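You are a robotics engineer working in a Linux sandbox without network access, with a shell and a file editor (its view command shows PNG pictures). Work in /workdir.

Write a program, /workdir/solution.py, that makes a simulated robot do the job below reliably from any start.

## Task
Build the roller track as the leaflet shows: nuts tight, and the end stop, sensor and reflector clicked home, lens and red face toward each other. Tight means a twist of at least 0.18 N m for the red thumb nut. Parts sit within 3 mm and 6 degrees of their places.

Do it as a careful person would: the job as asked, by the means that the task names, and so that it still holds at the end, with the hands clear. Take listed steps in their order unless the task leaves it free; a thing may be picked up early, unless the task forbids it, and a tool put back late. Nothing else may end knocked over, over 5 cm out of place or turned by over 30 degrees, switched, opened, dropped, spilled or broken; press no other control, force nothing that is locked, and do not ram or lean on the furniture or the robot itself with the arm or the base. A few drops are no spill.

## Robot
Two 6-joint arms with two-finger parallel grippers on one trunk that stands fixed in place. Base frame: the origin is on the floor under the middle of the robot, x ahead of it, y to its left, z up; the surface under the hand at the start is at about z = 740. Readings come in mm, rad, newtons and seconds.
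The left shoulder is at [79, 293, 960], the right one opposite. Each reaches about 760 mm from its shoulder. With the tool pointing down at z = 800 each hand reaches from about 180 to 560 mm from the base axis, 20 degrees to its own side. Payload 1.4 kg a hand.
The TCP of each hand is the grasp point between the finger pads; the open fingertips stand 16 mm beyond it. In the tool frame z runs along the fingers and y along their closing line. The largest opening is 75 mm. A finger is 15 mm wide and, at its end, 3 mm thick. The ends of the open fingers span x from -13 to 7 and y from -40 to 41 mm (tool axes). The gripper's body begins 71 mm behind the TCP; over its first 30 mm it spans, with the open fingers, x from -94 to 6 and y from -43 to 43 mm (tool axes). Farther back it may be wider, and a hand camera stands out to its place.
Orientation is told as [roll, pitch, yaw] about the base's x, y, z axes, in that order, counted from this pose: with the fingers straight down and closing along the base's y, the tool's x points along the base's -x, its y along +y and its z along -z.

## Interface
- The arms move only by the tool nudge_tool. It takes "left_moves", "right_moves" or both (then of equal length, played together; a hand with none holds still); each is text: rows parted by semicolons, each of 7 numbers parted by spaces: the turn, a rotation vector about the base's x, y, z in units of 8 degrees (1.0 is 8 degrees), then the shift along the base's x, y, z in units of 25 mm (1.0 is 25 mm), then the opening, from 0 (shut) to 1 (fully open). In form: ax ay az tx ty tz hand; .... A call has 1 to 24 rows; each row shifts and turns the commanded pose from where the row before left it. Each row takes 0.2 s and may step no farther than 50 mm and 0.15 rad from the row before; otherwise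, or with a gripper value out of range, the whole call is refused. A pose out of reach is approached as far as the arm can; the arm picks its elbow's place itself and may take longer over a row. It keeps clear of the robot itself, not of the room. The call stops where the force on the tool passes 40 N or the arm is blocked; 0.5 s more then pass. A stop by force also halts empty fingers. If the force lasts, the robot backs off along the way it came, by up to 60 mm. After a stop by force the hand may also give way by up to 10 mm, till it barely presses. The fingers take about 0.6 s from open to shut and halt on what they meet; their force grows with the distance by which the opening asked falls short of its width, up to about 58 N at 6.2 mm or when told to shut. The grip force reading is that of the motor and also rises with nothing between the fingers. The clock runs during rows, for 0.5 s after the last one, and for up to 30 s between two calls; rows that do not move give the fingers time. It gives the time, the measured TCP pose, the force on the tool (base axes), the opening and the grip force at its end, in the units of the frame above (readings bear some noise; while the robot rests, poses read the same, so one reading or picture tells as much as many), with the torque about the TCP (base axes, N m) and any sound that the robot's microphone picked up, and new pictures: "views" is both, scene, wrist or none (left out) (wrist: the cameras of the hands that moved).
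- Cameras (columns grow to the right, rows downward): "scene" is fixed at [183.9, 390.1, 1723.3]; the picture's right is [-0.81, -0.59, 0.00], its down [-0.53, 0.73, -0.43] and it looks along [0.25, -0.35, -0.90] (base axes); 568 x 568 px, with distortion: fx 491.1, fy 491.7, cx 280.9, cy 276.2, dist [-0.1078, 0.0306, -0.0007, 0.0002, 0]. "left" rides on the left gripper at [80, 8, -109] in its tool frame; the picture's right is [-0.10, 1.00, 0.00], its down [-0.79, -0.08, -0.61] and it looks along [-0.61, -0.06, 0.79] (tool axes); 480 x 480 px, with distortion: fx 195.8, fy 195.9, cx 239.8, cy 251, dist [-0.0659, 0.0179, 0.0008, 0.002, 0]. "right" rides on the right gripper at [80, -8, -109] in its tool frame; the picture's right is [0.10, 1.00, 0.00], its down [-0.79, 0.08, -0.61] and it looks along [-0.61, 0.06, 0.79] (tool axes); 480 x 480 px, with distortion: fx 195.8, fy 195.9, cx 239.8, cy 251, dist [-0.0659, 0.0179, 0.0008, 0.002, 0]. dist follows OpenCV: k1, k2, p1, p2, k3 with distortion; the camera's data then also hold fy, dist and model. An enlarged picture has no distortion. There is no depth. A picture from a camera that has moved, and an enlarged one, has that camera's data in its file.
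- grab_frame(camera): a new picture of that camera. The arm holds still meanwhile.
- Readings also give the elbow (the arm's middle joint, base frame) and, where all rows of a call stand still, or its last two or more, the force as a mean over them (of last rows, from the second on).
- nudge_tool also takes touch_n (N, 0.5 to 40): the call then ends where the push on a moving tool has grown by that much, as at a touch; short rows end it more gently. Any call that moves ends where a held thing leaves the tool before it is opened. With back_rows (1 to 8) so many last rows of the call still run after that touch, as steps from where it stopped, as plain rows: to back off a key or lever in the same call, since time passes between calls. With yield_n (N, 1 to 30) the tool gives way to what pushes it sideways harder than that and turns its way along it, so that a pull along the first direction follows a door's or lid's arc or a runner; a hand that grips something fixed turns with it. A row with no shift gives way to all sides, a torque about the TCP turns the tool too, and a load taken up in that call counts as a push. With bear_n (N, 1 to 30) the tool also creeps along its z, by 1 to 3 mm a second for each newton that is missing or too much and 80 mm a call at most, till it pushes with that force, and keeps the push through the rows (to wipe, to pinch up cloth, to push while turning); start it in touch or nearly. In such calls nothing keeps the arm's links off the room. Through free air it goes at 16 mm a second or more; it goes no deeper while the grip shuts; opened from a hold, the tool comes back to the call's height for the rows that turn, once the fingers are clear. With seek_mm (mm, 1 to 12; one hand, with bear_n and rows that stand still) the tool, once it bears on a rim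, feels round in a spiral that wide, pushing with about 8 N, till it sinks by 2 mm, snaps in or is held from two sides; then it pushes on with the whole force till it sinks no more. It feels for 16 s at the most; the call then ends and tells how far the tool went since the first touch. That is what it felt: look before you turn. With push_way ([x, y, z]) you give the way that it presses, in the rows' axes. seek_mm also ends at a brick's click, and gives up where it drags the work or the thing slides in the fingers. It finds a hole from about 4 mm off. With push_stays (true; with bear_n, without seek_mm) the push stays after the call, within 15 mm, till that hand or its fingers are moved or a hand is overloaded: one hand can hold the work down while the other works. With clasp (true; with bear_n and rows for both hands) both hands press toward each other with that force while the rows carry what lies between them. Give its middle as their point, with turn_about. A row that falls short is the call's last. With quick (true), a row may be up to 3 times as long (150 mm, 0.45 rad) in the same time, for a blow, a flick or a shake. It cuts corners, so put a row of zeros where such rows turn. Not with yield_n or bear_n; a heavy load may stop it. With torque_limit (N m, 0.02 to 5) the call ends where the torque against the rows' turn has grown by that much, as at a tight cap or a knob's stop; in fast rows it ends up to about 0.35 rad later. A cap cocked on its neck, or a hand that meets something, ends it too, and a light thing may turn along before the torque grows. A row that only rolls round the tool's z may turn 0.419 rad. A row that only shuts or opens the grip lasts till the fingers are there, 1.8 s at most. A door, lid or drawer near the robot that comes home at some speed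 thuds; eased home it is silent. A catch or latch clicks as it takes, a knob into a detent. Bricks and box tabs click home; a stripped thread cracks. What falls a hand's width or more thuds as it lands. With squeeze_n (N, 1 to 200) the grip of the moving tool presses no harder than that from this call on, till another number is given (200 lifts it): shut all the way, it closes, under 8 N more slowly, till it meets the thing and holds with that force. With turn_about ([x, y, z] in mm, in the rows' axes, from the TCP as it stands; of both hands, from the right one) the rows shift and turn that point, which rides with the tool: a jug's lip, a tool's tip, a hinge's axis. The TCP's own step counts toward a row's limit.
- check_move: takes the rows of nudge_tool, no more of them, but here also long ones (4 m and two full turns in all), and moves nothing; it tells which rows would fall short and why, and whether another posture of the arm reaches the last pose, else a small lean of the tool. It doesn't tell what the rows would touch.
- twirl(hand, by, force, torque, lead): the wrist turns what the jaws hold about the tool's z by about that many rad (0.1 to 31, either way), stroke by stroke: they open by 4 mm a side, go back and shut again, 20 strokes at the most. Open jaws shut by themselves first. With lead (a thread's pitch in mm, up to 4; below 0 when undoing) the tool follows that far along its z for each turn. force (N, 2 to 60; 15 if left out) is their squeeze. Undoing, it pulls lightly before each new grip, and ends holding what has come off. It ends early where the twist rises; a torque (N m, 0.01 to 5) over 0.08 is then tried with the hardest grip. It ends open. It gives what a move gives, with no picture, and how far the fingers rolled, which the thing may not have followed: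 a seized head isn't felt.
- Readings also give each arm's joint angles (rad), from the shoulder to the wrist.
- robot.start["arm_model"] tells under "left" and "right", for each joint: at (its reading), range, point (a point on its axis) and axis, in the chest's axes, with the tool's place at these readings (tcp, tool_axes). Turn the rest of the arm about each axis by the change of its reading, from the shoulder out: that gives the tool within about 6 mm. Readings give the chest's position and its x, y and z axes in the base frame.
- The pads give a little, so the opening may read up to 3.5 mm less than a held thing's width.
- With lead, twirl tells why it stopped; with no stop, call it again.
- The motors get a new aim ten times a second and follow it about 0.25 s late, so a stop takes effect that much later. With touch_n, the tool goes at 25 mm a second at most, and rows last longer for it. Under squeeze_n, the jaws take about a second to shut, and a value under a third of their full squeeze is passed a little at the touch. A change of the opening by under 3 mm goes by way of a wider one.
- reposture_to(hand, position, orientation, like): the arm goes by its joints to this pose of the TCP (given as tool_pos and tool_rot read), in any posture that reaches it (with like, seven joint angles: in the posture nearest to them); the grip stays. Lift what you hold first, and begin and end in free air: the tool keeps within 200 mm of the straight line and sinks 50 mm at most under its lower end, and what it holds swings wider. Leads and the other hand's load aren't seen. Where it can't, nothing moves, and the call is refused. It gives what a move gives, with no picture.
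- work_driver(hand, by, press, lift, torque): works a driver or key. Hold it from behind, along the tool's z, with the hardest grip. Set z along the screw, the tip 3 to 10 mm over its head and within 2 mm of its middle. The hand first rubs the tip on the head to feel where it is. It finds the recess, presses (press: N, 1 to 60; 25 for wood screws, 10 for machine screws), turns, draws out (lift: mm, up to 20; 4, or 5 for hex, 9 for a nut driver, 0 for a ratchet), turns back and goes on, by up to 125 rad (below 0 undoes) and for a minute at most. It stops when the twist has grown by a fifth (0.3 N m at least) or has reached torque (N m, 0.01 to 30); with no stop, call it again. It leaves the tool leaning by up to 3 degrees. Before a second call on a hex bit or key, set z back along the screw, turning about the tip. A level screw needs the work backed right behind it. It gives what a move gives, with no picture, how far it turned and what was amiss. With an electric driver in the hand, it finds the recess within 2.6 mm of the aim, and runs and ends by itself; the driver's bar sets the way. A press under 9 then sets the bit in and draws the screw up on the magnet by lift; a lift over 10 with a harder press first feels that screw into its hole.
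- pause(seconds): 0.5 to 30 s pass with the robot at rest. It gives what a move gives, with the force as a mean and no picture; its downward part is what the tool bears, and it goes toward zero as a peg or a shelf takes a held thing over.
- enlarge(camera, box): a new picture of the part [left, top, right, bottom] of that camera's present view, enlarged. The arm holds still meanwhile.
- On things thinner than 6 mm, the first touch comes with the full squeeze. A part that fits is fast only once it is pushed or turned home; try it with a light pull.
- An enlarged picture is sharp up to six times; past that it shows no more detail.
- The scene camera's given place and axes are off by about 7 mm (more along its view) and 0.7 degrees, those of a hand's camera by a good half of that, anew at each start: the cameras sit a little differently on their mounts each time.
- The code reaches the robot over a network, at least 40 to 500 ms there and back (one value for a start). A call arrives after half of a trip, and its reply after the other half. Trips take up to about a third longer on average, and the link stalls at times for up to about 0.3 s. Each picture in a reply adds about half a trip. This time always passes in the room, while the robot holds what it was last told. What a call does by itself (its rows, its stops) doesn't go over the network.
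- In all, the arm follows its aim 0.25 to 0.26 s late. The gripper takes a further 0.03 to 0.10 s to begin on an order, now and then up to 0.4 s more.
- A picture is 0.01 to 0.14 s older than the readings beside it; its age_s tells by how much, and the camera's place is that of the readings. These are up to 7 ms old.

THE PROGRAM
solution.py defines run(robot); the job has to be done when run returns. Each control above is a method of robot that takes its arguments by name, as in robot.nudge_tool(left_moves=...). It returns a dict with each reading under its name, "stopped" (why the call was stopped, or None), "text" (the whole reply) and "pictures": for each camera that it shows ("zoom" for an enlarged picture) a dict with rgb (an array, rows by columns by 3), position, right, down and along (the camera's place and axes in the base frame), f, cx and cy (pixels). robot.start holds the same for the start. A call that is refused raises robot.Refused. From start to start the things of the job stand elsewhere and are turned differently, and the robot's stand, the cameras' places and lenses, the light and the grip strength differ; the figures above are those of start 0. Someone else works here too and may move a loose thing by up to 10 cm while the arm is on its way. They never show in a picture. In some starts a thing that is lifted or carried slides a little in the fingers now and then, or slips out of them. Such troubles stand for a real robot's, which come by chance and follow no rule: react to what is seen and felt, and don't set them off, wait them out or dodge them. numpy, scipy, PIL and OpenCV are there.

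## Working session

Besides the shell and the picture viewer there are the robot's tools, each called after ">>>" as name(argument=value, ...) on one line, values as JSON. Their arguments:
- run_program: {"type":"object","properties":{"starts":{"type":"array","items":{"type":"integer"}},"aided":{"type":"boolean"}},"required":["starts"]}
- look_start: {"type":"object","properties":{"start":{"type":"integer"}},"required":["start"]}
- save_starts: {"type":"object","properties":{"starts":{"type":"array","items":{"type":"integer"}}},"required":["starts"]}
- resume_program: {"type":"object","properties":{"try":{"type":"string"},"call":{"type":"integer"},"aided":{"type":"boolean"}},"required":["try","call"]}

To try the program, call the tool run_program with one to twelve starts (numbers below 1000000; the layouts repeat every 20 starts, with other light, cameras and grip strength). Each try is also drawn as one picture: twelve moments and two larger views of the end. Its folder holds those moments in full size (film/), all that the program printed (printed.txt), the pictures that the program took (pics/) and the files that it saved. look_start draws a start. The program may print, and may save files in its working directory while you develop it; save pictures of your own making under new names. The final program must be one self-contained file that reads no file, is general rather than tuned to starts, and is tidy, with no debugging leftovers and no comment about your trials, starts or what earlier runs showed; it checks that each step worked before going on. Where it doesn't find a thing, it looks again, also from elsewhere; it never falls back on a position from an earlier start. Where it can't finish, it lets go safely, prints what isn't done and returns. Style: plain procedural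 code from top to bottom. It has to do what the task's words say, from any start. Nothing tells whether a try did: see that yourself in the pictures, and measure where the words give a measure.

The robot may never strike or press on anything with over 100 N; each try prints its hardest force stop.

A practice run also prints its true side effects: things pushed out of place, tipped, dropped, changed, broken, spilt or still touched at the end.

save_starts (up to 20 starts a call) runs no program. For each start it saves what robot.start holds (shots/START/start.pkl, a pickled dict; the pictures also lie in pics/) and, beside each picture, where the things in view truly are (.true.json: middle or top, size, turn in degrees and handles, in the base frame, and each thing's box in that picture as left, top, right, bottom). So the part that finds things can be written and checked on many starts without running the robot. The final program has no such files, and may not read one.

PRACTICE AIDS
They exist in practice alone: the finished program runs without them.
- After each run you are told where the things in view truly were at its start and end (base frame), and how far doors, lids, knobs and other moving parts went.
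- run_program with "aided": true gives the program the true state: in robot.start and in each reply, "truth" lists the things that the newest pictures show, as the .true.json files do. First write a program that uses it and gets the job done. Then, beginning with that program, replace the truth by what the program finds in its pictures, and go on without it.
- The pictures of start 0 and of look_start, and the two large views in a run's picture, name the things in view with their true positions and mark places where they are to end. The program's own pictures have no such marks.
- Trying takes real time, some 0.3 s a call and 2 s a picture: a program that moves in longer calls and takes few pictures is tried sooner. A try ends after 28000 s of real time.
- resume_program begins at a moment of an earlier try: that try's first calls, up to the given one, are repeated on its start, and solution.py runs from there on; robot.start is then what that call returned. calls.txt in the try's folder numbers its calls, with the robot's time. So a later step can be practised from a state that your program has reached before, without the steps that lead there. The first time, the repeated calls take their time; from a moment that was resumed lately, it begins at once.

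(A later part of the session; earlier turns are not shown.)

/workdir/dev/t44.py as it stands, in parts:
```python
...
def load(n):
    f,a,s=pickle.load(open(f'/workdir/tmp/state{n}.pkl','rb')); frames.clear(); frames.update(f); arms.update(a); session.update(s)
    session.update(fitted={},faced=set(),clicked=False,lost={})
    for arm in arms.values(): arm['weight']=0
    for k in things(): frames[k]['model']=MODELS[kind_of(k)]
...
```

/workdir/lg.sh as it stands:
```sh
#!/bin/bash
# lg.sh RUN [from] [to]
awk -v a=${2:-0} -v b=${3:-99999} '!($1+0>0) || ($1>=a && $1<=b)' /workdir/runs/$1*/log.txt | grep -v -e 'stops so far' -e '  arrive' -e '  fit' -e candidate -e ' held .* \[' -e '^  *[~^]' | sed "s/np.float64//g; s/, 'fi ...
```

```bash
cd /workdir && cat src/c_models.py
```

```text
# ---------------------------------------------------------------- models of the things

MARK, GREEN, GREY, BLACK, BLUE, YELLOW, RED, ORANGE, WOOD, NOTHING, HAND = range(11)


def new_model():
    return {'solids': [], 'points': np.zeros((0, 3)), 'tangents': np.zeros((0, 3)), 'tubes': [], 'colours': set()}


def add_line(model, a, b, margin=0.7):
    a, b = np.array(a, float), np.array(b, float)
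    length = np.linalg.norm(b - a)
    along = np.linspace(margin, length - margin, max(int(length - 2 * margin) + 1, 1))
    model['points'] = np.vstack([model['points'], a + along[:, None] * (b - a) / length])
    model['tangents'] = np.vstack([model['tangents'], np.tile((b - a) / length, (len(along), 1))])


def add_ring(model, centre, axis, radius):
    u = unit(np.cross(axis, [0.3, 0.5, 0.8]))
    v = np.cross(axis, u)
    angle = np.linspace(0, 2 * np.pi, int(max(24, 6 * radius)), endpoint=False)[:, None]
    model['points'] = np.vstack([model['points'], centre + radius * (np.cos(angle) * u + np.sin(angle) * v)])
    model['tangents'] = np.vstack([model['tangents'], np.cos(angle) * v - np.sin(angle) * u])


def add_hull(model, corners, colour, side_colour=None):
    corners = np.array(corners, float)
    planes = np.unique(np.round(ConvexHull(corners).equations, 5), axis=0)
    colours = np.where(np.abs(planes[:, 2]) < 0.5, side_colour or colour, colour)
    centre = corners.mean(0)
    model['colours'].add(colour)
    model['solids'].append({'planes': planes, 'colours': colours, 'centre': centre, 'corners': corners,
                            'reach': np.linalg.norm(corners - centre, axis=1).max()})


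def add_box(model, xs, ys, zs, colour, edges='all', side_colour=None):
    add_hull(model, [(x, y, z) for x in xs for y in ys for z in zs], colour, side_colour)
    ring = [(xs[0], ys[0]), (xs[1], ys[0]), (xs[1], ys[1]), (xs[0], ys[1])]
    for a, b in zip(ring, ring[1:] + ring[:1]):
        if edges:
            add_line(model, (*a, zs[1]), (*b, zs[1]))
        if edges == 'all':
            add_line(model, (*a, zs[0]), (*b, zs[0]))
            add_line(model, (*a, zs[0]), (*a, zs[1]))


def add_tube(model, a, b, radius, colour, rings=(0, 1), sides=True):
    a, b = np.array(a, float), np.array(b, float)
    axis, half = unit(b - a), np.linalg.norm(b - a) / 2
    model['colours'].add(colour)
    model['solids'].append({'axis': axis, 'half': half, 'radius': radius, 'colour': colour, 'centre': (a + b) / 2,
                            'corners': np.array([a, b]), 'reach': np.hypot(half, radius)})
    for end in rings:
        add_ring(model, (a, b)[end], axis, radius)
    if sides:
        model['tubes'].append((a, b, radius))


def both(half, middle=0.0):
    return middle - half, middle + half


def add_hole(model, x, height, radius):
    for a, b in ((height - 1, height + 0.05), (1, -0.05)):
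        add_tube(model, (x, 0, a), (x, 0, b), radius, MARK, rings=(1,), sides=False)


# In the plate's frame x runs toward the end stop and y away from the label; z starts at the table.
PLATE_TOP, STUD_TOP, SOCKET_TOP = 12.0, 70.0, 24.5
RAIL_HEIGHT, STRIP_HEIGHT, NUT_HEIGHT, NECK = 34.0, 12.0, 15.0, 50.5
STUD_X, STUD_Y = 125.0, 62.0
NOTCHES, ROLLER_HEIGHT = 32.0 * np.arange(-3, 4), 39.5
CRADLE_NOTCHES, CRADLE_HEIGHT = 36.0 * np.arange(-3, 4), 20.3
SOCKET_X, SOCKET_Y, SLOT_X = 64.0, 94.0, 156.0


def plate_model(near_side=GREEN):
    """Its sides mirror what lies before them."""
    model = new_model()
    add_box(model, both(169.6), both(107.5), (0, PLATE_TOP), GREY, edges='top', side_colour=GREEN)
    model['solids'][0]['colours'][model['solids'][0]['planes'][:, 1].argmin()] = near_side
    add_box(model, (-110.2, 9.8), (-100.7, -82.8), (PLATE_TOP, PLATE_TOP + 0.1), MARK, edges='top')
    add_box(model, both(8.75, SLOT_X), both(29.55), (PLATE_TOP, SOCKET_TOP), BLACK)
    for side in (-1, 1):
        add_box(model, both(10.7, SOCKET_X), both(10.7, side * SOCKET_Y), (PLATE_TOP, SOCKET_TOP), BLACK)
        for x in both(STUD_X):
            add_tube(model, (x, side * STUD_Y, PLATE_TOP), (x, side * STUD_Y, STUD_TOP - 0.7), 2.8, GREY)
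    return model


def rail_model():
    model, top = new_model(), RAIL_HEIGHT
    add_box(model, both(140), both(8), (0, 25), BLUE, edges=None)
    ends = [[(-140, 0), (-140, top)]]
    for x in NOTCHES:
        ends += [[(x - 5, top), (x - 3.1, top - 2.3), (x - 3.1, 25)], [(x + 3.1, 25), (x + 3.1, top - 2.3), (x + 5, top)]]
    ends.append([(140, top), (140, 0)])
    for start, end in zip(ends[::2], ends[1::2]):
        add_hull(model, [(x, y, z) for x, z in start + end for y in both(8)], BLUE)
    profile = sum(ends, [])
    for (x, z), (next_x, next_z) in zip(profile, profile[1:] + profile[:1]):
        add_line(model, (x, -8, z), (x, 8, z))
        for y in both(8):
            add_line(model, (x, y, z), (next_x, y, next_z))
    for x in both(STUD_X):
        add_hole(model, x, top, 3.6)
    return model


def strip_model():
    model = new_model()
    add_box(model, both(140), both(8), (0, STRIP_HEIGHT), YELLOW)
    for x in both(STUD_X):
        add_hole(model, x, STRIP_HEIGHT, 3.7)
    return model


def roller_model(colour):
    model = new_model()
    add_tube(model, (-51.7, 0, 0), (51.7, 0, 0), 9, colour, sides=colour != GREY)    # steel mirrors what is beside it
    for side in (-1, 1):
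        add_tube(model, (side * 51.7, 0, 0), (side * 67, 0, 0), 2.5, GREY, rings=(1,))
    return model


def nut_model():
    model = new_model()
    add_tube(model, (0, 0, 0), (0, 0, 5.2), 7, RED, rings=(0,))
    add_tube(model, (0, 0, 5.2), (0, 0, NUT_HEIGHT), 13, RED)
    add_hole(model, 0, NUT_HEIGHT, 3.2)
    return model


def stop_model():
    model = new_model()
    add_box(model, both(25), both(4), (0, 60), BLACK)
    return model


def sensor_model():
    """The lens looks along +x, and so points the black triangle on top."""
    model = new_model()
    add_box(model, both(5.9), both(5.9), (0, NECK), BLACK)
    add_box(model, both(10.9), both(9.5), (NECK, 77.2), YELLOW)
    add_tube(model, (10.9, 0, 64), (14.2, 0, 64), 5.5, MARK, rings=(1,), sides=False)
    add_hull(model, [(x, y, z) for x, y in ((8, 0), (-6.5, -6.2), (-6.5, 6.2)) for z in (76.7, 77.3)], BLACK)
    return model


def reflector_model():
    """The red face looks along +x."""
    model = new_model()
    add_box(model, both(5.9), both(5.9), (0, NECK), BLACK)
    add_box(model, both(5), both(11.6), (NECK, 80.2), BLACK)
    add_box(model, (5, 6.3), both(10.4), (52.5, 77.9), RED)
    return model


def cradle_model():
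    model = new_model()
    add_box(model, both(128), both(62), (0, 4), WOOD, edges=None)
    cuts = np.r_[-128, np.add.outer(CRADLE_NOTCHES, both(3.6)).ravel(), 128]
    for ys in ((-62, -56), (56, 62)):
        add_box(model, both(128), ys, (4, 17.5), WOOD, edges=None)
        for xs in zip(cuts[::2], cuts[1::2]):
            add_box(model, xs, ys, (17.5, 23.3), WOOD, edges='top')
    return model


def holder_model():
    model = new_model()
    add_box(model, both(95), both(35), (0, 6), WOOD, edges='top', side_colour=GREEN)
    for xs, ys in ((both(9, 65), both(30)), (both(11, -5), both(11)), (both(11, -70), both(11))):
        add_box(model, xs, ys, (6, 14.4), WOOD, edges='top')
    return model


def table_model(outline):
    model = new_model()
    add_hull(model, [(x, y, z) for x, y in outline for z in (-30, 0)], GREEN)
    return model


@lru_cache(maxsize=32)
def finger_model(opening):
    """The true outline of both fingers, in the tool's frame."""
    model = new_model()
    cuts = ((16, 5.7, -5.3, 0, 2.73), (0, 6.4, -19, 0, 5.03), (-12.6, 7.1, -28.9, 0.5, 6.77), (-45, 7.1, -54.4, 1.5, 20.2))
    for side in (-1, 1):
        rings = [[(x, side * (opening / 2 + y), z) for x, y in ((front, inner), (front, outer), (back, inner), (back, inner + 2))]
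                 for z, front, back, inner, outer in cuts]
        for low, high in zip(rings, rings[1:]):
            add_hull(model, low + high, BLACK)
            for a, b in zip(low[:3], high):
                add_line(model, a, b, 0.27)
        for b in rings[0][1:3]:
            add_line(model, rings[0][0], b, 0.27)
    return model


@lru_cache(maxsize=32)
def gripper_model(opening):
    """All of the hand that can run into things."""
    model = new_model()
    model.update(solids=list(finger_model(opening)['solids']), points=finger_model(opening)['points'])
    for side in (-1, 1):
        add_box(model, (-72, 7), sorted((side * opening / 2, side * (opening / 2 + 20))), (-71, -45), BLACK)
    add_box(model, (-94, 7), both(46), (-101, -71), BLACK)
    add_box(model, (-80, 70), both(30), (-190, -101), BLACK)
    add_box(model, both(15, 80), both(22), both(15, -109), BLACK)
    return model


@lru_cache(maxsize=32)
def hand_model(opening):
    """A generous outline of the hand, which tells what it hides."""
    model = new_model()
    for side in (-1, 1):
        corners = ((8, -1.5, 18.5), (8, 5, 18.5), (-8, -1.5, 18.5), (-8, 5, 18.5), (9, -1.5, -71), (9, 27, -50),
                   (9, 27, -71), (-80, -1.5, -71), (-80, 12, -71))
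        add_hull(model, [(x, side * (opening / 2 + y), z) for x, y, z in corners], HAND)
    add_box(model, (-96, 10), both(56), (-105, -60), HAND, edges=None)
    add_tube(model, (-44, 0, -105), (-44, 0, -200), 36, HAND, rings=(), sides=False)
    return model
```

```bash
cd /workdir && awk '$1>=1095 && $1<=1122' runs/037_start112/log.txt | grep -v " fit " | cut -c1-200; grep -n "clicked" src/*.py; sed -n 1,82p src/a_head.py
```

```text
1095 2103.9 CHECKPOINT reflector held resume at 1093
1096 2107.4   arrive r free move [  2.  -1. -19.] off [-1.31  1.25 -0.36] dq [ 4 -5 10 -7  1  0] F [1.3 1.2 1.7]
1097 2108.7   arrive r free move [ 1. -1.  0.] off [ 0.1  -0.66 -0.8 ] dq [-4  2  0  0 -7 -1] F [-1.8  0.4  1.1]
1098 2108.7 held reflector [22.82 -0.18 70.08] [-179.8   21.4    0. ]
1099 2108.7 line reflector 16.5 [[-0.48, -2.25, -0.64]]
1100 2111.8   arrive r free move [ 2. -0.  0.] off [ 0.72 -0.35 -0.4 ] dq [ 0 -2  6 -8  5  5] F [-0.6 -0.5  1. ]
1101 2113.1   arrive r free move [-1.  0. -0.] off [-0.25  0.09 -1.1 ] dq [ 0  4 -4  3 -2 -3] F [-3.7 -0.5  0.4]
1102 2113.1 held reflector [23.22 -0.22 69.44] [-179.7   21.3    0.3]
1103 2113.1 line reflector 16.5 [[0.73, -0.47, -1.94]]
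1104 2116.8   arrive r push move [ 1.  0. -8.] off [-0.41  0.2  -5.31] dq [ 1  9  4 -9  2  0] F [-2.1 -1.2  3.1]
1105 2116.8 held reflector [23.68 -0.25 69.12] [-179.7   21.5    0.4]
1106 2116.8 pressed reflector [[0.39, -0.34, 0.92]] 0
1107 2119.7   arrive r push move [ 0.  0. -1.] off [-0.28  0.12  0.45] dq [  1   4 -10  11   1   1] F [2.9 1.1 3.7]
1108 2119.7 held reflector [23.78 -0.26 69.19] [-179.6   21.5    0.5]
1109 2119.7 home reflector 6 [[0.4, -0.09, -1.06]] [2.9, 1.1, 3.7] False
1110 2122.8   arrive r push move [-0.  0.  1.] off [-0.03 -0.24 -2.92] dq [ 0  7 -1 -2  1  1] F [6.3 3.9 9.1]
1111 2122.8 held reflector [23.84 -0.22 69.99] [-179.6   21.7    0.5]
1112 2122.8 home reflector 10 [[0.27, -0.14, -1.27]] [6.3, 3.9, 9.1] False
1113 2125.8   arrive r push move [-0.  0.  1.] off [-1.   -0.12 -3.24] dq [ 0  2  8 -8 -2  1] F [-1.7 -0.2 12. ]
1114 2125.8 held reflector [24.14 -0.22 69.29] [-179.7   22.1    0.5]
1115 2125.8 home reflector 15 [[0.24, -0.06, -0.89]] [-1.7, -0.2, 12.0] False
1116 2129.1   arrive r push move [-0.  0.  1.] off [-0.71 -0.07 -2.11] dq [  0   9 -10  10   0   3] F [ 5.   1.5 18.2]
1117 2129.1 held reflector [24.44 -0.23 68.92] [-179.6   22.4    0.5]
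1118 2129.1 home reflector 20 [[-0.12, -0.05, -0.28]] [5.0, 1.5, 18.2] False
1118 2129.1 TROUBLE the reflector does not click 
1119 2132.4   arrive r push move [0. 0. 0.] off [3.07 1.07 4.4 ] dq [  0  -2 -11   2   2   1] F [ 0.9  1.1 -0.2]
1120 2134.7 CALL nudge_tool {'right_moves': 7} -> None | heard: pop ['heard']
1120 2134.7   arrive r free move [ 0.  0. 30.] off [-2.19 -0.79 -4.18] dq [ 0  3  9 -2 -1  0] F [-1.3 -0.4 -1.8]
1121 2140.1   arrive l free move [-230.  374.   67.] off [ 0.57  1.76 -0.75] dq [  0   6  -3  -2   3 -12] F [ 0.8 -0.2 -0.5]
1122 2141.5   arrive r free move [-2. -0.  4.] off [-1.82 -0.94 -2.13] dq [ 0  2  3  4  1 -1] F [ 5.6  2.8 -0.1]
src/e_belief.py:128:        session['clicked'] = sound != 'pop'
src/k_steps.py:74:        note('home', name, force, misses(name, place, ENTRIES[kind_of(name)][0]), arms[hand]['force'], session['clicked'])
src/k_steps.py:75:        if session['clicked']:
src/k_steps.py:185:    session['clicked'] = False
"""Builds the roller track that the leaflet shows, with two soft arms and their hand cameras.

Lengths are in mm and poses are 4 x 4 matrices in the base frame.  Parts are measured by fitting
edge models to pictures; every fit also refines a model of the arms' errors.
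"""
import re
from functools import lru_cache
from itertools import product

import cv2
import numpy as np
from scipy.linalg import eigh
from scipy.spatial import ConvexHull, distance_matrix
from scipy.spatial.transform import Rotation

TABLE = 740.0
HANDS = ('left', 'right')
SIDE = {'left': 1, 'right': -1}
UP = np.array([0.0, 0.0, 1.0])


# ---------------------------------------------------------------- geometry

def shift(x=0.0, y=0.0, z=0.0):
    T = np.eye(4)
    T[:3, 3] = x, y, z
    return T


def spin(axis, angle):
    T = np.eye(4)
    j, k = (axis + 1) % 3, (axis + 2) % 3
    T[j, j] = T[k, k] = np.cos(angle)
    T[k, j] = np.sin(angle)
    T[j, k] = -T[k, j]
    return T


def rot_x(degrees):
    return spin(0, np.radians(degrees))


def rot_y(degrees):
    return spin(1, np.radians(degrees))


def rot_z(degrees):
    return spin(2, np.radians(degrees))


def inverse(T):
    out = np.eye(4)
    out[:3, :3] = T[:3, :3].T
    out[:3, 3] = -T[:3, :3].T @ T[:3, 3]
    return out


def apply(T, points):
    return np.asarray(points, float) @ T[:3, :3].T + T[:3, 3]


def nudged(T, d):
    """T shifted by d[:3] and turned about its own origin by d[3:], both in the outer axes."""
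    out = np.eye(4)
    out[:3, :3] = cv2.Rodrigues(np.array(d[3:6], float))[0] @ T[:3, :3]
    out[:3, 3] = T[:3, 3] + d[:3]
    return out


def gap(A, B):
    """The d with nudged(B, d) == A."""
    return np.r_[A[:3, 3] - B[:3, 3], Rotation.from_matrix(A[:3, :3] @ B[:3, :3].T).as_rotvec()]


def unit(v):
    return v / np.maximum(np.linalg.norm(v, axis=-1, keepdims=True), 1e-9)


def yaw_of(T):
    return np.degrees(np.arctan2(T[1, 0], T[0, 0]))
```

```bash
cd /workdir && cat src/e_belief.py | sed -n 96,289p; cat src/z_dev.py
```

```text
def confine(name, pose, free):
    """Sets a frame to this pose, but for those of its six freedoms that are marked free."""
    slot = frames[name]['slot']
    frames[name]['pose'] = nudged(pose, gap(frames[name]['pose'], pose) * free)
    session['cov'][slot] *= np.array(free)[:, None]
    session['cov'][:, slot] *= free


def absorb(slopes, information, pull):
    """The Kalman step for a measurement in information form."""
    cross = session['cov'] @ slopes.T
    gain = cross @ np.linalg.inv(np.eye(6) + information @ slopes @ cross)
    change = gain @ pull
    cov = session['cov'] - gain @ information @ cross.T
    session['cov'] = (cov + cov.T) / 2
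    for frame in frames.values():
        frame['pose'] = nudged(frame['pose'], change[frame['slot']])
    for arm in arms.values():
        for error in ('offsets', 'wobble', 'backlash'):
            arm[error] = arm[error] + change[arm[error + ' slot']]


def read_joints(reply, hand):
    T = shift(*reply[hand + '_tool_pos'])
    T[:3, :3] = Rotation.from_euler('xyz', reply[hand + '_tool_rot']).as_matrix()
    return joints_for(hand, T @ TOOL_DOWN)


def take_readings(reply):
    for sound in re.findall(r'snap|click|pop', str(reply.get('heard', ''))):
        session['clicked'] = sound != 'pop'
    for hand, arm in arms.items():
        step = read_joints(reply, hand) - arm['read']
        arm['read'] = arm['read'] + step
        arm['play'] = np.clip(arm['play'] + step / np.maximum(arm['backlash'], 0.001), -1, 1)
        arm['width'] = reply[hand + '_gripper_width']
        arm['force'] = np.array(reply[hand + '_wrist_force'])
        arm['twist'] = reply[hand + '_wrist_torque'][2]
        keep, slot = np.exp(-np.abs(step).sum() / 0.8), arm['wobble slot']
        arm['wobble'] = keep * arm['wobble']
        session['cov'][slot] *= keep
        session['cov'][:, slot] *= keep
        doubt(hand, np.hypot(WOBBLE * np.sqrt(1 - keep ** 2), np.clip(np.abs(step), 0.0003, 0.001)))
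    return reply


def begin(robot):
    frames.clear()
    session.update(robot=robot, cov=np.zeros((0, 0)), casts={}, lenses={}, views=0, fitted={}, turned={}, faced=set(), lost={})
    put('table', None, shift(0, 0, TABLE - 1), (0, 0, 3, 0, 0, 0), table_model([(200, -900), (200, 900), (1200, -900), (1200, 900)]))
    for hand in HANDS:
        q = read_joints(robot.start, hand)
        arms[hand] = {'read': q, 'aim': q, 'opening': 75.0, 'holds': None, 'astray': False, 'loaded': False, 'weight': 0.0,
                      'way': np.zeros(6), 'sag': np.zeros(6), 'stick': STICTION, 'push': np.zeros(6),
                      'play': np.zeros(6), 'offsets': np.zeros(6), 'wobble': np.zeros(6),
                      'backlash': BACKLASH, 'backlash slot': new_slot(0.6 * BACKLASH),
                      'offsets slot': new_slot([0.015, 0.015, 0.015, 0.045, 0.045, 0.045]), 'wobble slot': new_slot([WOBBLE] * 6)}
        put(hand + ' camera', hand, camera_mount(hand), (3.5, 3.5, 3.5, 0.005, 0.005, 0.005))
    take_readings(robot.start)


# ---------------------------------------------------------------- looking

def things(kind=''):
    return [name for name, frame in frames.items() if frame['model'] and name != 'table' and name.startswith(kind)]


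def arm_bodies(hand, q, with_links=True):
    """Models and poses of the parts of an arm that can hide things."""
    T, points = chain(hand, q)[:2]
    links = new_model()
    for a, b in (*zip(points[1:4], points[2:5]), apply(T, [(90, 0, -100), (-44, 0, -150)])) if with_links else ():
        add_tube(links, a, b, 45, HAND, rings=(), sides=False)
    return [(hand_model(arms[hand]['width']), T), (links, np.eye(4))]


def view_from(hand, picture):
    """A view of a picture that a hand's camera has just taken; the place of the camera becomes a frame of its own."""
    view = make_view(picture, session['casts'][hand])
    session['views'] += 1
    frame = f"view {session['views'] % VIEWS_KEPT}"
    put(frame, None, np.eye(4), np.zeros(6))
    tie(frame, None, hand + ' camera')
    to_camera = inverse(where(frame))
    view.update(hand=hand, frame=frame,
                bodies=[(model, to_camera @ T) for side in HANDS for model, T in arm_bodies(side, true_joints(side), side != hand)])
    return view


def snap(hand):
    picture = session['robot'].grab_frame(camera=hand)['pictures'][hand]
    if hand not in session['casts']:
        session['casts'][hand] = colour_cast(picture)
    view = view_from(hand, picture)
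    session['lenses'][hand] = {'frame': hand + ' camera', **{key: view[key] for key in ('f', 'centre', 'dist', 'size')}}
    return view


def pixels_of(view, name, points):
    """Where a view shows points of a frame; those behind the camera are left out."""
    seen = apply(relative(name, view['frame']), points)
    return project(view, seen[seen[:, 2] > 0.3 * np.linalg.norm(seen, axis=1)])


def zoom(hand, name, pose=None):
    """An enlarged view of a thing, or of the place where it is to have this pose; None if that is out of the camera's sight."""
    lens = session['lenses'][hand]
    pixels = pixels_of(lens, None, apply(where(name) if pose is None else pose, frames[name]['model']['points']))
    pixels = pixels[inside(lens, pixels)]
    if not len(pixels):
        return None
    half = np.clip(np.ptp(pixels, axis=0).max() / 2 + 12, 40, 200)
    middle = np.clip((pixels.min(0) + pixels.max(0)) / 2, half, lens['size'] - half)
    box = [int(round(v)) for v in (*(middle - half), *(middle + half))]
    return view_from(hand, session['robot'].enlarge(camera=hand, box=box)['pictures']['zoom'])


def surroundings(view, name):
    """What else the view shows.  Fingers that hold the thing are given by their true outline."""
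    to_camera, holder = inverse(where(view['frame'])), frames[name]['parent']
    bodies = [(frames[thing]['model'], to_camera @ where(thing)) for thing in things() + ['table'] if thing != name]
    if holder in HANDS and holder != view['hand']:
        return bodies + [(gripper_model(arms[holder]['width']), to_camera @ where(holder))] + view['bodies'][2 * (holder == 'left'):][:2]
    return bodies + view['bodies']


def try_fit(view, name, model=None, others=None, slack=0.0):
    """Fits a thing in a view, without believing the result yet; slack (mm) widens the search."""
    guess, slopes = relative(name, view['frame']), relative_slopes(name, view['frame'])
    pixel = np.linalg.norm(guess[:3, 3]) / view['f'][0]
    search = 2 * slopes @ session['cov'] @ slopes.T + np.diag(np.repeat([0.5 * pixel, 0.002], 3) ** 2)
    if slack:
        loose = slopes[:, frames[name]['slot']] * slack * play_of(name)
        search += loose @ loose.T
    fit = fit_model(view, model or frames[name]['model'], guess, search, surroundings(view, name) if others is None else others)
    move = gap(fit['pose'], guess)
    errors = np.diag(np.repeat([0.05 + 0.1 * pixel, 0.0007], 3) ** 2)
    errors[:3, :3] += RANGE_ERROR ** 2 * np.outer(fit['middle'], fit['middle'])
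    soften = np.linalg.inv(np.eye(6) + fit['information'] @ errors)
    return {**fit, 'information': soften @ fit['information'], 'pull': soften @ (fit['information'] + np.linalg.inv(search)) @ move,
            'surprise': move @ np.linalg.solve(search, move), 'merit': fit['share'] + fit['support'], 'slack': slack}


def play_of(name):
    """The ways in which a thing may have shifted, for each mm."""
    parent = frames[name]['parent']
    return SLIDING if parent in HANDS else np.array([1, 1, 0, 0, 0, 0.004]) if parent == 'table' else np.repeat([1, 0.004], 3)


def measure(view, name, blame=None, slacks=(4, 10)):
    """Fits a thing in a view and takes the result over.  None: not in sight; False: not where expected.

    A surprise is laid on the thing, or on the frame blame."""
    fixed = name in session['fitted']
    if fixed:
        put(name, 'plate', session['fitted'][name], SEATED)
    fit = try_fit(view, name)
    for slack in () if frames[name]['parent'] == 'plate' else slacks:
        if fit['count'] >= 10 and fit['merit'] < 1.45:
            wider = try_fit(view, name, slack=slack)
            fit = wider if wider['merit'] > fit['merit'] + 0.2 and wider['count'] > 0.6 * fit['count'] else fit
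    note('fit', view, name, fit)
    if fit['count'] < 10:
        return None
    if fit['share'] < 0.6 or fit['support'] < 0.3 or (fixed and fit['surprise'] > 20):
        return False
    if fit['surprise'] > 20 or fit['slack']:
        doubt(blame or name, (fit['slack'] + np.sqrt(fit['surprise'] / 10)) * play_of(name))
    absorb(relative_slopes(name, view['frame']), fit['information'], fit['pull'])
    return True


def likeness(view, model, T, colour):
    """How well the head of a post at the pose T in the camera's frame tells where this colour shows and where not: 1 at best."""
    outline = project(view, apply(T, model['points'][model['points'][:, 2] > NECK]))
    low, high = np.maximum(outline.min(0), 0), np.minimum(outline.max(0), view['size'] - 1)
    pixels = np.stack(np.meshgrid(*np.linspace(low, high, 60).T), -1).reshape(-1, 2)
    directions = rays(view, pixels)
    depth, shown, _, owner = cast_rays(directions, [(model, T)] + view['bodies'])
    head = (owner == 0) & (shown != MARK) & (apply(inverse(T), directions * depth[:, None])[:, 2] > NECK)
    wrong = np.abs(lookup(view['maps'][colour], pixels[None])[0] - (shown == colour))
    return 1 - sum(wrong[group].sum() / (group.sum() + 40) for group in (head & (shown == colour), head & (shown != colour)))


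def measure_fingers(view):
    """Ties the camera to the fingers that it sees."""
    hand = view['hand']
    fit = try_fit(view, hand, finger_model(arms[hand]['width']), [])
    if fit['share'] > 0.7:
        absorb(relative_slopes(hand, view['frame']), fit['information'], fit['pull'])


import pickle, time, traceback, os
np.set_printoptions(precision=2, suppress=True, linewidth=200)
DEV = {'calls': 0, 'log': [], 'time': 0, 'pics': 0, 'last': None, 'out': None, 'rec': [], 'moved': 0, 'fits': [], 'usual': set()}
def say(*a):
    line = f"{DEV['calls']:4d} {DEV['time']:6.1f} " + ' '.join(str(x) for x in a)
    if DEV['out']: DEV['out'].write(line + '\n'); DEV['out'].flush()
def dev_overlay(view, name, fit):
    if DEV['last'] is None or DEV['last'][0] is not view:
        dev_flush()
        DEV['last'] = [view, cv2.resize(view['rgb'].astype(np.uint8)[..., ::-1], (720, 720), interpolation=cv2.INTER_CUBIC), DEV['pics']]
        DEV['pics'] += 1
    im, k = DEV['last'][1], 720 / view['size'][0]
    if name in frames and frames[name]['model']:
        pts = edge_samples(view, frames[name]['model'], fit['pose'], surroundings(view, name), 6)[0]
        for x, y in np.round((project(view, apply(fit['pose'], pts)) + .5) * k - .5).astype(int):
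            if 0 <= x < 720 and 0 <= y < 720: im[y:y + 2, x:x + 2] = (0, 255, 0) if fit['share'] >= 0.6 and fit['support'] >= 0.3 else (255, 0, 255)
    return DEV['last'][2]
def dev_flush():
    if DEV['last'] is not None:
        os.makedirs('ov', exist_ok=True); cv2.imwrite(f"ov/{DEV['last'][2]:04d}.jpg", DEV['last'][1], [cv2.IMWRITE_JPEG_QUALITY, 85])
def note(kind, *a):
    if not DEV['out'] or kind == 'map': return
    if kind == 'TROUBLE': DEV['troubles'] = DEV.get('troubles', 0) + 1
    if kind == 'fit':
        view, name, fit = a
        if 'fitted' in session:
            say('  fit', name, 'ov%d' % dev_overlay(view, name, fit), 'share %.2f sup %.2f n %d surprise %.1f slack %d' % (fit['share'], fit['support'], fit['count'], fit['surprise'], fit['slack']))
    elif kind == 'arrive':
        hand, before, goal, pushes = a; arm = arms[hand]
        DEV['log'].append((DEV['calls'], hand, before, goal, true_joints(hand), arm['aim'].copy(), arm['read'].copy(), arm['way'].copy(), bool(pushes)))
        say('  arrive', hand[0], 'push' if pushes else 'free', 'move', np.round(gap(forward(hand, goal), forward(hand, before))[:3]), 'off', gap(where(hand), forward(hand, goal))[:3], 'dq', np.round(1000 * (true_joints(hand) - goal)).astype(int), 'F', arm['force'])
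    elif kind == 'held': say(kind, a[0], a[1][:3, 3], np.round(Rotation.from_matrix(a[1][:3, :3]).as_euler('xyz', degrees=True), 1))
    elif kind == 'candidate': say(kind, a[0], '%.2f' % a[1], a[2][:2, 3], np.array(a[3]))
    else: say(kind, *[np.round(x, 2).tolist() if isinstance(x, np.ndarray) else x for x in a])
def checkpoint(label):
    if DEV['out']:
        say('CHECKPOINT', label, 'resume at', DEV['moved']); os.makedirs('ck', exist_ok=True)
        slim = {k: {**f, 'model': (f['model'] if k == 'table' else bool(f['model']))} for k, f in frames.items()}
        pickle.dump((slim, arms, {k: v for k, v in session.items() if k != 'robot'}, DEV['moved']), open(f"ck/{DEV['moved']}.pkl", 'wb'))
def dev_load(robot):
    import glob
    q = np.r_[read_joints(robot.start, 'left'), read_joints(robot.start, 'right')]
    def far(path):
        a = pickle.load(open(path, 'rb'))[1]
        return np.abs(np.r_[a['left']['read'], a['right']['read']] - q).max()
    path = min(sorted(glob.glob('/workdir/runs/*/ck/*.pkl'), reverse=True), key=lambda p: round(far(p), 5))
    f, a, s, calls = pickle.load(open(path, 'rb'))
    frames.clear(); frames.update({k: {**v, 'model': v['model'] if k == 'table' else MODELS[kind_of(k)] if v['model'] else None} for k, v in f.items()})
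    arms.update(a); session.update({'turned': {}, 'lenses': {}, 'lost': {}, **s}); DEV['calls'] = DEV['moved'] = calls; DEV['path'] = path
    say('LOADED', path, far(path))
class Counted:
    def __init__(s, robot): s.robot, s.start, s.Refused = robot, robot.start, robot.Refused
    def __getattr__(s, k):
        def f(**kw):
            if DEV['time'] > DEV.get('limit', 4300): raise RuntimeError('TOO LONG')
            r = getattr(s.robot, k)(**kw); DEV['calls'] += 1; DEV['time'] = r.get('time_s', DEV['time'])
            if 'time_s' in r and 'left_tool_pos' in r: DEV['moved'] = DEV['calls']
            DEV['rec'].append((DEV['calls'], k, kw, {a: b for a, b in r.items() if a != 'pictures'}))
            extra = [l for l in r['text'].split('\n') if l.strip() and not l.startswith(('left_', 'right_', 'chest', 'time_s')) and 'joints allow a turn' not in l]
            if k not in ('grab_frame', 'enlarge') and (k != 'nudge_tool' or set(kw) - {'left_moves', 'right_moves', 'quick', 'squeeze_n'} or not set(extra) <= DEV['usual']):
                say('CALL', k, {a: b if 'moves' not in a else b.count(';') + 1 for a, b in kw.items()}, '->', r['stopped'], '|', ' / '.join(extra)[:600], [x for x in r if not x.startswith(('left_', 'right_', 'chest')) and 'joints allow' not in x and x not in ('time_s', 'text', 'stopped', 'pictures')])
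            return r
        return f
_fit_model = fit_model
def fit_model(view, model, guess, spread, others):
    fit = _fit_model(view, model, guess, spread, others)
    if DEV['out'] and DEV['calls'] > 21:
        key = lambda m: next((k for k, v in MODELS.items() if v is m), m)
        DEV['fits'].append((DEV['calls'], view['hand'], session['casts'][view['hand']], key(model), guess, spread.astype(np.float32), [(key(m), T.astype(np.float32)) for m, T in others], {k: v for k, v in fit.items() if k != 'information'}))
    return fit
def dev_run(robot, main, resume=None):
    DEV['out'] = open('log.txt', 'w'); t = time.time()
    robot = Counted(robot)
    try:
        if resume:
            dev_load(robot); session['robot'] = robot
        main(robot)
    except Exception:
        say(traceback.format_exc()); print(traceback.format_exc()[-150:])
    dev_flush(); pickle.dump(DEV['log'], open('arrive.pkl', 'wb')); pickle.dump(DEV['rec'], open('rec.pkl', 'wb')); pickle.dump(DEV['fits'], open('fits.pkl', 'wb')); say('END'); print('real %.0f s sim %.0f cpu %.0f' % (time.time() - t, DEV['time'], time.process_time()), 'troubles', DEV.get('troubles', 0))
```

```bash
cd /workdir && python - <<'E'
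import pickle
rec=pickle.load(open('runs/037_start112/rec.pkl','rb'))
for n,k,kw,r in rec:
    if 1096<=n<=1121 and ('heard' in r or 'heard' in r.get('text','') or n in (1104,1105,1106,1107)):
        print(n,k,r.get('time_s'),r.get('heard'),'|',r['text'][-260:].replace('\n',' / '))
E
grep -c . runs/037_start112/calls.txt; for s in 112 113 114 115 116 117 118 119 120 121 122 123; do echo $s $(grep -o "heard: [a-z, ]*" runs/037_start$s/log.txt | tr '\n' ';'); done
```

```text
1104 nudge_tool 2116.8 None | int angles: [0.433, 0.878, 0.0, 1.173, 0.712, 1.721, 0.38] / right_elbow: [262.0, -206.0, 1128.9] / right joints allow a turn about the tool's z of: [1.571, -2.443] / chest position: [-0.0, -0.1, 960.0] / chest axes: [[1.0, 0.0, 0.0], [0.0, 1.0, 0.0], [0.0, 0.0, 1.0]]
1105 grab_frame None None | taken
1106 enlarge None None | 5.78 times; it has an f, cx and cy of its own
1107 nudge_tool 2119.7 None | nt angles: [0.433, 0.878, 0.0, 1.173, 0.712, 1.719, 0.379] / right_elbow: [263.0, -205.9, 1129.0] / right joints allow a turn about the tool's z of: [1.571, -2.443] / chest position: [-0.0, -0.1, 960.0] / chest axes: [[1.0, 0.0, 0.0], [0.0, 1.0, 0.0], [0.0, 0.0, 1.0]]
1120 nudge_tool 2134.7 pop |  [0.44, 0.841, 0.0, 1.133, 0.784, 1.731, 0.384] / right_elbow: [256.0, -207.8, 1136.0] / right joints allow a turn about the tool's z of: [1.571, -2.443] / chest position: [-0.0, -0.1, 960.0] / chest axes: [[1.0, 0.0, 0.0], [0.0, 1.0, 0.0], [0.0, 0.0, 1.0]] / heard: pop
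1172
112 heard: snap ;heard: snap ;heard: pop ;heard: snap ;
113 heard: snap ;heard: snap ;heard: snap ;
114 heard: snap ;heard: snap ;heard: snap ;
115 heard: snap ;heard: snap ;heard: snap ;
116 heard: snap ;heard: snap ;heard: snap ;
117 heard: snap ;heard: snap ;heard: snap ;
118 heard: snap ;heard: snap ;heard: snap ;
119 heard: snap ;heard: snap ;heard: snap ;
120 heard: snap ;heard: snap ;heard: snap ;
121 heard: snap ;heard: snap ;heard: snap ;
122 heard: snap ;heard: snap ;heard: snap ;
123 heard: snap ;heard: snap ;heard: snap ;
```

```bash
cd /workdir && cat > dev/t110.py <<'E'
# t110.py OUT RUN... : the last review pictures of each run (middle crop), 3 for each run
import sys,glob,os,cv2,numpy as np
rows=[]
for run in sys.argv[2:]:
    p=sorted(glob.glob(f'/workdir/runs/{run}/pics/*.png'),key=lambda f:int(os.path.basename(f).split('_')[0]))
    ims=[]
    for f in [p[int(k)] for k in os.environ.get('K','-6,-5,-4,-3,-2,-1').split(',')]:
        im=cv2.imread(f); h=im.shape[0]; c=int(os.environ.get('H',110))
        im=cv2.resize(im[int(h*0.44)-c:int(h*0.44)+c,h//2-c:h//2+c],(330,330),interpolation=cv2.INTER_CUBIC)
        cv2.putText(im,run[-3:]+' '+os.path.basename(f)[:-4],(4,16),0,0.5,(0,0,255),2); ims.append(im)
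    rows.append(np.hstack(ims))
cv2.imwrite(sys.argv[1],np.vstack(rows))
E
python dev/t110.py tmp/m.png 037_start112 037_start113 037_start117
```

```text
(no output)
```

View /workdir/tmp/m.png

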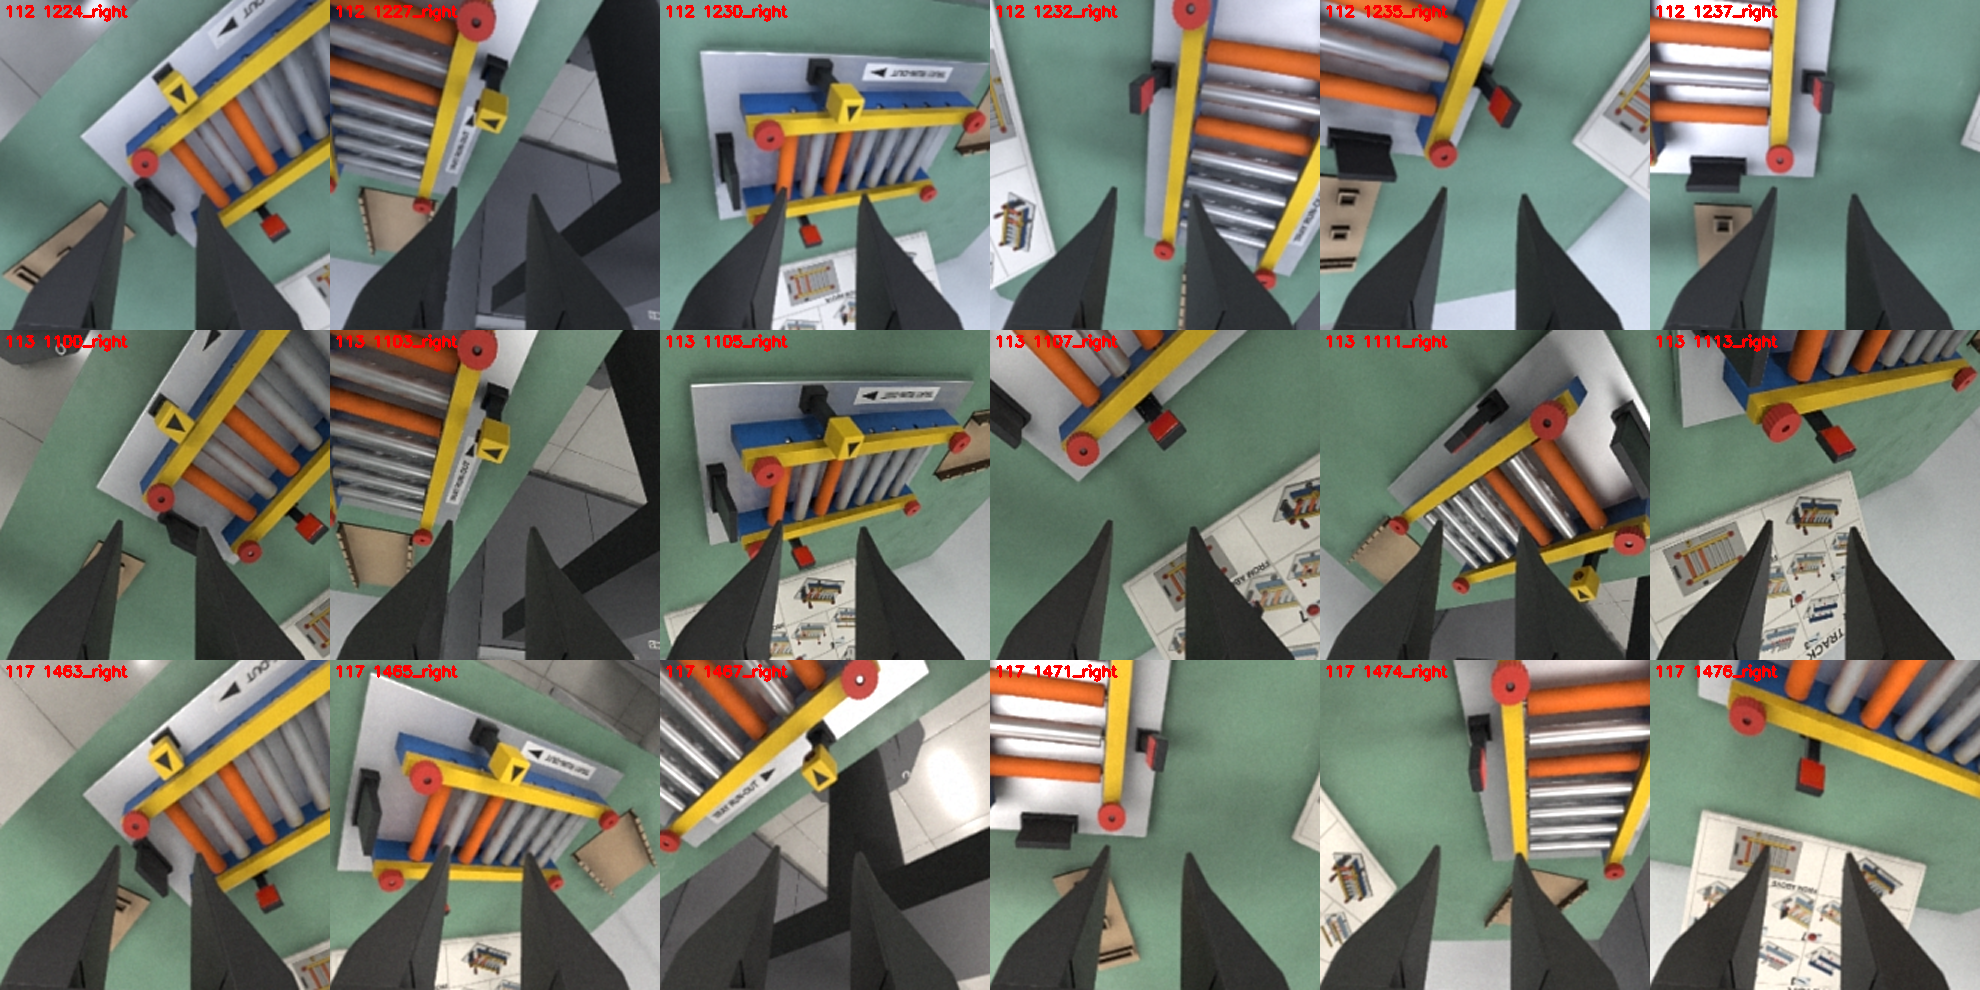

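```bash
cd /workdir && K=-6,-4,-2 H=130 python dev/t110.py tmp/a.png 037_start114 037_start115 037_start116 037_start118 037_start119 && K=-6,-4,-2 H=130 python dev/t110.py tmp/b.png 037_start120 037_start121 037_start122 037_start123 037_start123 && python -c "
import cv2,numpy as np
cv2.imwrite('tmp/m.png',cv2.resize(np.hstack([cv2.imread('tmp/a.png'),cv2.imread('tmp/b.png')]),None,fx=0.85,fy=0.85,interpolation=cv2.INTER_AREA))"
```

```text
(no output)
```

View /workdir/tmp/m.png

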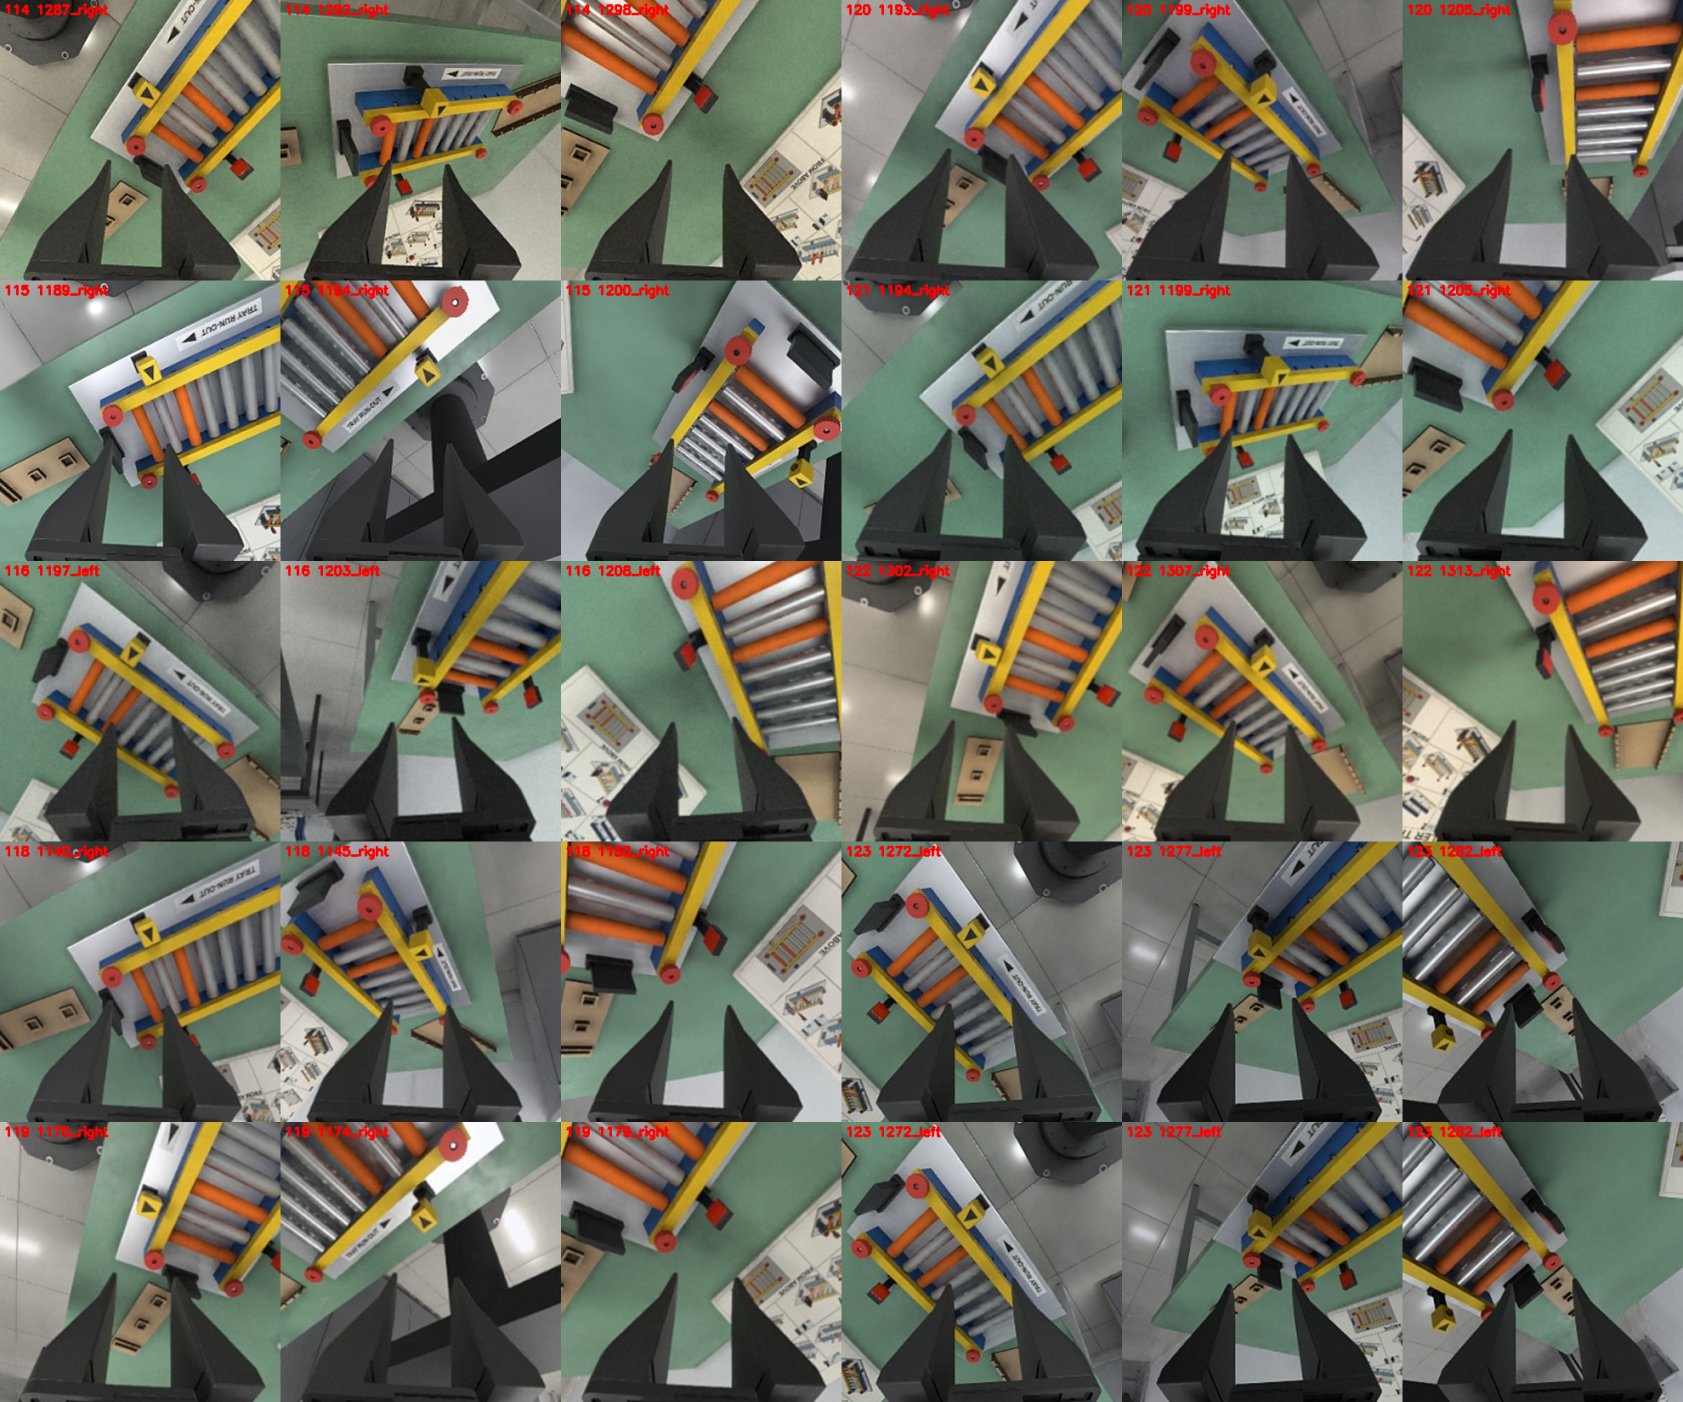

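```bash
cd /workdir && for s in 112 113 114 115 116 117 118 119 120 121 122 123; do echo -n "$s: "; grep -E " turned nut| TIGHT " runs/037_start$s/log.txt | awk '/TIGHT/{printf "[%s deg %s %s] ", d, p, t} /turned/{p=t; d=$6; t=$7}'; echo; done; W=190 ./lg.sh 037_start122 540 590 | head -60
```

```text
112: [2210.5 deg 0.46 0.49] [2228.0 deg 0.65 0.8] [2210.5 deg 0.4 0.51] [2210.5 deg 0.4 0.5] 
113: [2228.0 deg 0.48 0.7] [2228.0 deg 0.46 0.63] [2228.0 deg 0.57 0.7] [2228.0 deg 0.55 0.67] 
114: [2228.0 deg 0.43 0.57] [2228.0 deg 0.58 0.86] [2233.0 deg 0.62 0.75] [2228.0 deg 0.58 0.51] 
115: [2228.0 deg 0.38 0.56] [2228.0 deg 0.54 0.79] [2210.5 deg 0.41 0.46] [2210.5 deg 0.42 0.57] 
116: [2228.0 deg 0.43 0.6] [2228.0 deg 0.59 0.71] [2253.0 deg 0.59 0.88] [2228.0 deg 0.52 0.49] 
117: [2237.0 deg 0.66 0.57] [2228.0 deg 0.58 0.73] [2228.0 deg 0.59 0.49] [2228.0 deg 0.45 0.63] 
118: [2210.5 deg 0.44 0.41] [2210.5 deg 0.45 0.5] [2233.0 deg 0.38 0.64] [2228.0 deg 0.41 0.55] 
119: [2210.5 deg 0.38 0.52] [2233.0 deg 0.46 0.51] [2228.0 deg 0.49 0.67] [2228.0 deg 0.59 0.66] 
120: [2265.0 deg 0.68 0.45] [2237.0 deg 0.62 0.57] [2210.5 deg 0.41 0.43] [2210.5 deg 0.38 0.42] 
121: [2210.5 deg 0.38 0.5] [2210.5 deg 0.39 0.49] [2222.5 deg 0.56 0.65] [2205.0 deg 0.37 0.58] 
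122: [2228.0 deg 0.54 0.68] [2233.0 deg 0.62 0.78] [2228.0 deg 0.55 0.59] [2233.0 deg 0.64 0.46] 
123: [2228.0 deg 0.54 0.69] [2228.0 deg 0.55 0.73] [2212.0 deg 0.39 0.44] [2228.0 deg 0.4 0.6] 
 540  970.9 lookout left [362.98, 57.28, 920.59] [-0.8, 0.46, 0.37]
 543  976.0 CHECKPOINT strip 1 held resume at 541
 548  981.2 line strip 1 28.0 [[0.8, -1.14, -0.38], [0.79, -0.01, -0.21]]
 551  984.7 pressed strip 1 [[0.01, -0.12, 15.46], [0.0, -0.5, 14.87]] 0
 554  987.8 home strip 1 0 [[0.61, -0.57, 0.39], [0.61, -0.74, 0.57]]
 558  994.3 FITTED strip 1 True [[1.06, -0.51, 0.2], [1.06, -0.99, 0.42]]
 558  994.3 CHECKPOINT strip 1 fitted resume at 557
 558  994.3 drag right strip 2 [756.19, -445.05, 737.44] [-0.91, 0.41, 0.0] 40 47.0 1.89
 569 1018.6 CALL reposture_to {hand: right, position: [740.1184609763008, -457.6467124743751, 740.896242513553], like: [-0.24901728330292697, 1.5575011905999496, 0.0, 0.4173952737810376, 0.4
 570 1021.3 TROUBLE the arm did not get there: stopped in row 7 (right hand): the arm was blocked (hand on something outside); the commanded pose is now the measured one 
 573 1026.0 drag right strip 2 [760.51, -446.3, 737.43] [-0.91, 0.42, 0.0] 40 50.0 1.39
 581 1037.1 touch strip 2 [1.58, -0.83, 4.61, -0.0, -0.01, 0.0] [-5.7, 1.6, 4.6]
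 585 1043.7 dragged strip 2 31.59201201316182 [719.37, -428.13, 737.42] 64.50792982904663
 585 1043.7 take right nut 2 {pitch: 30, width: 25.4, opening: 37.4, loose: 37.4} [649.53, -316.03, 737.43] 0.1
```

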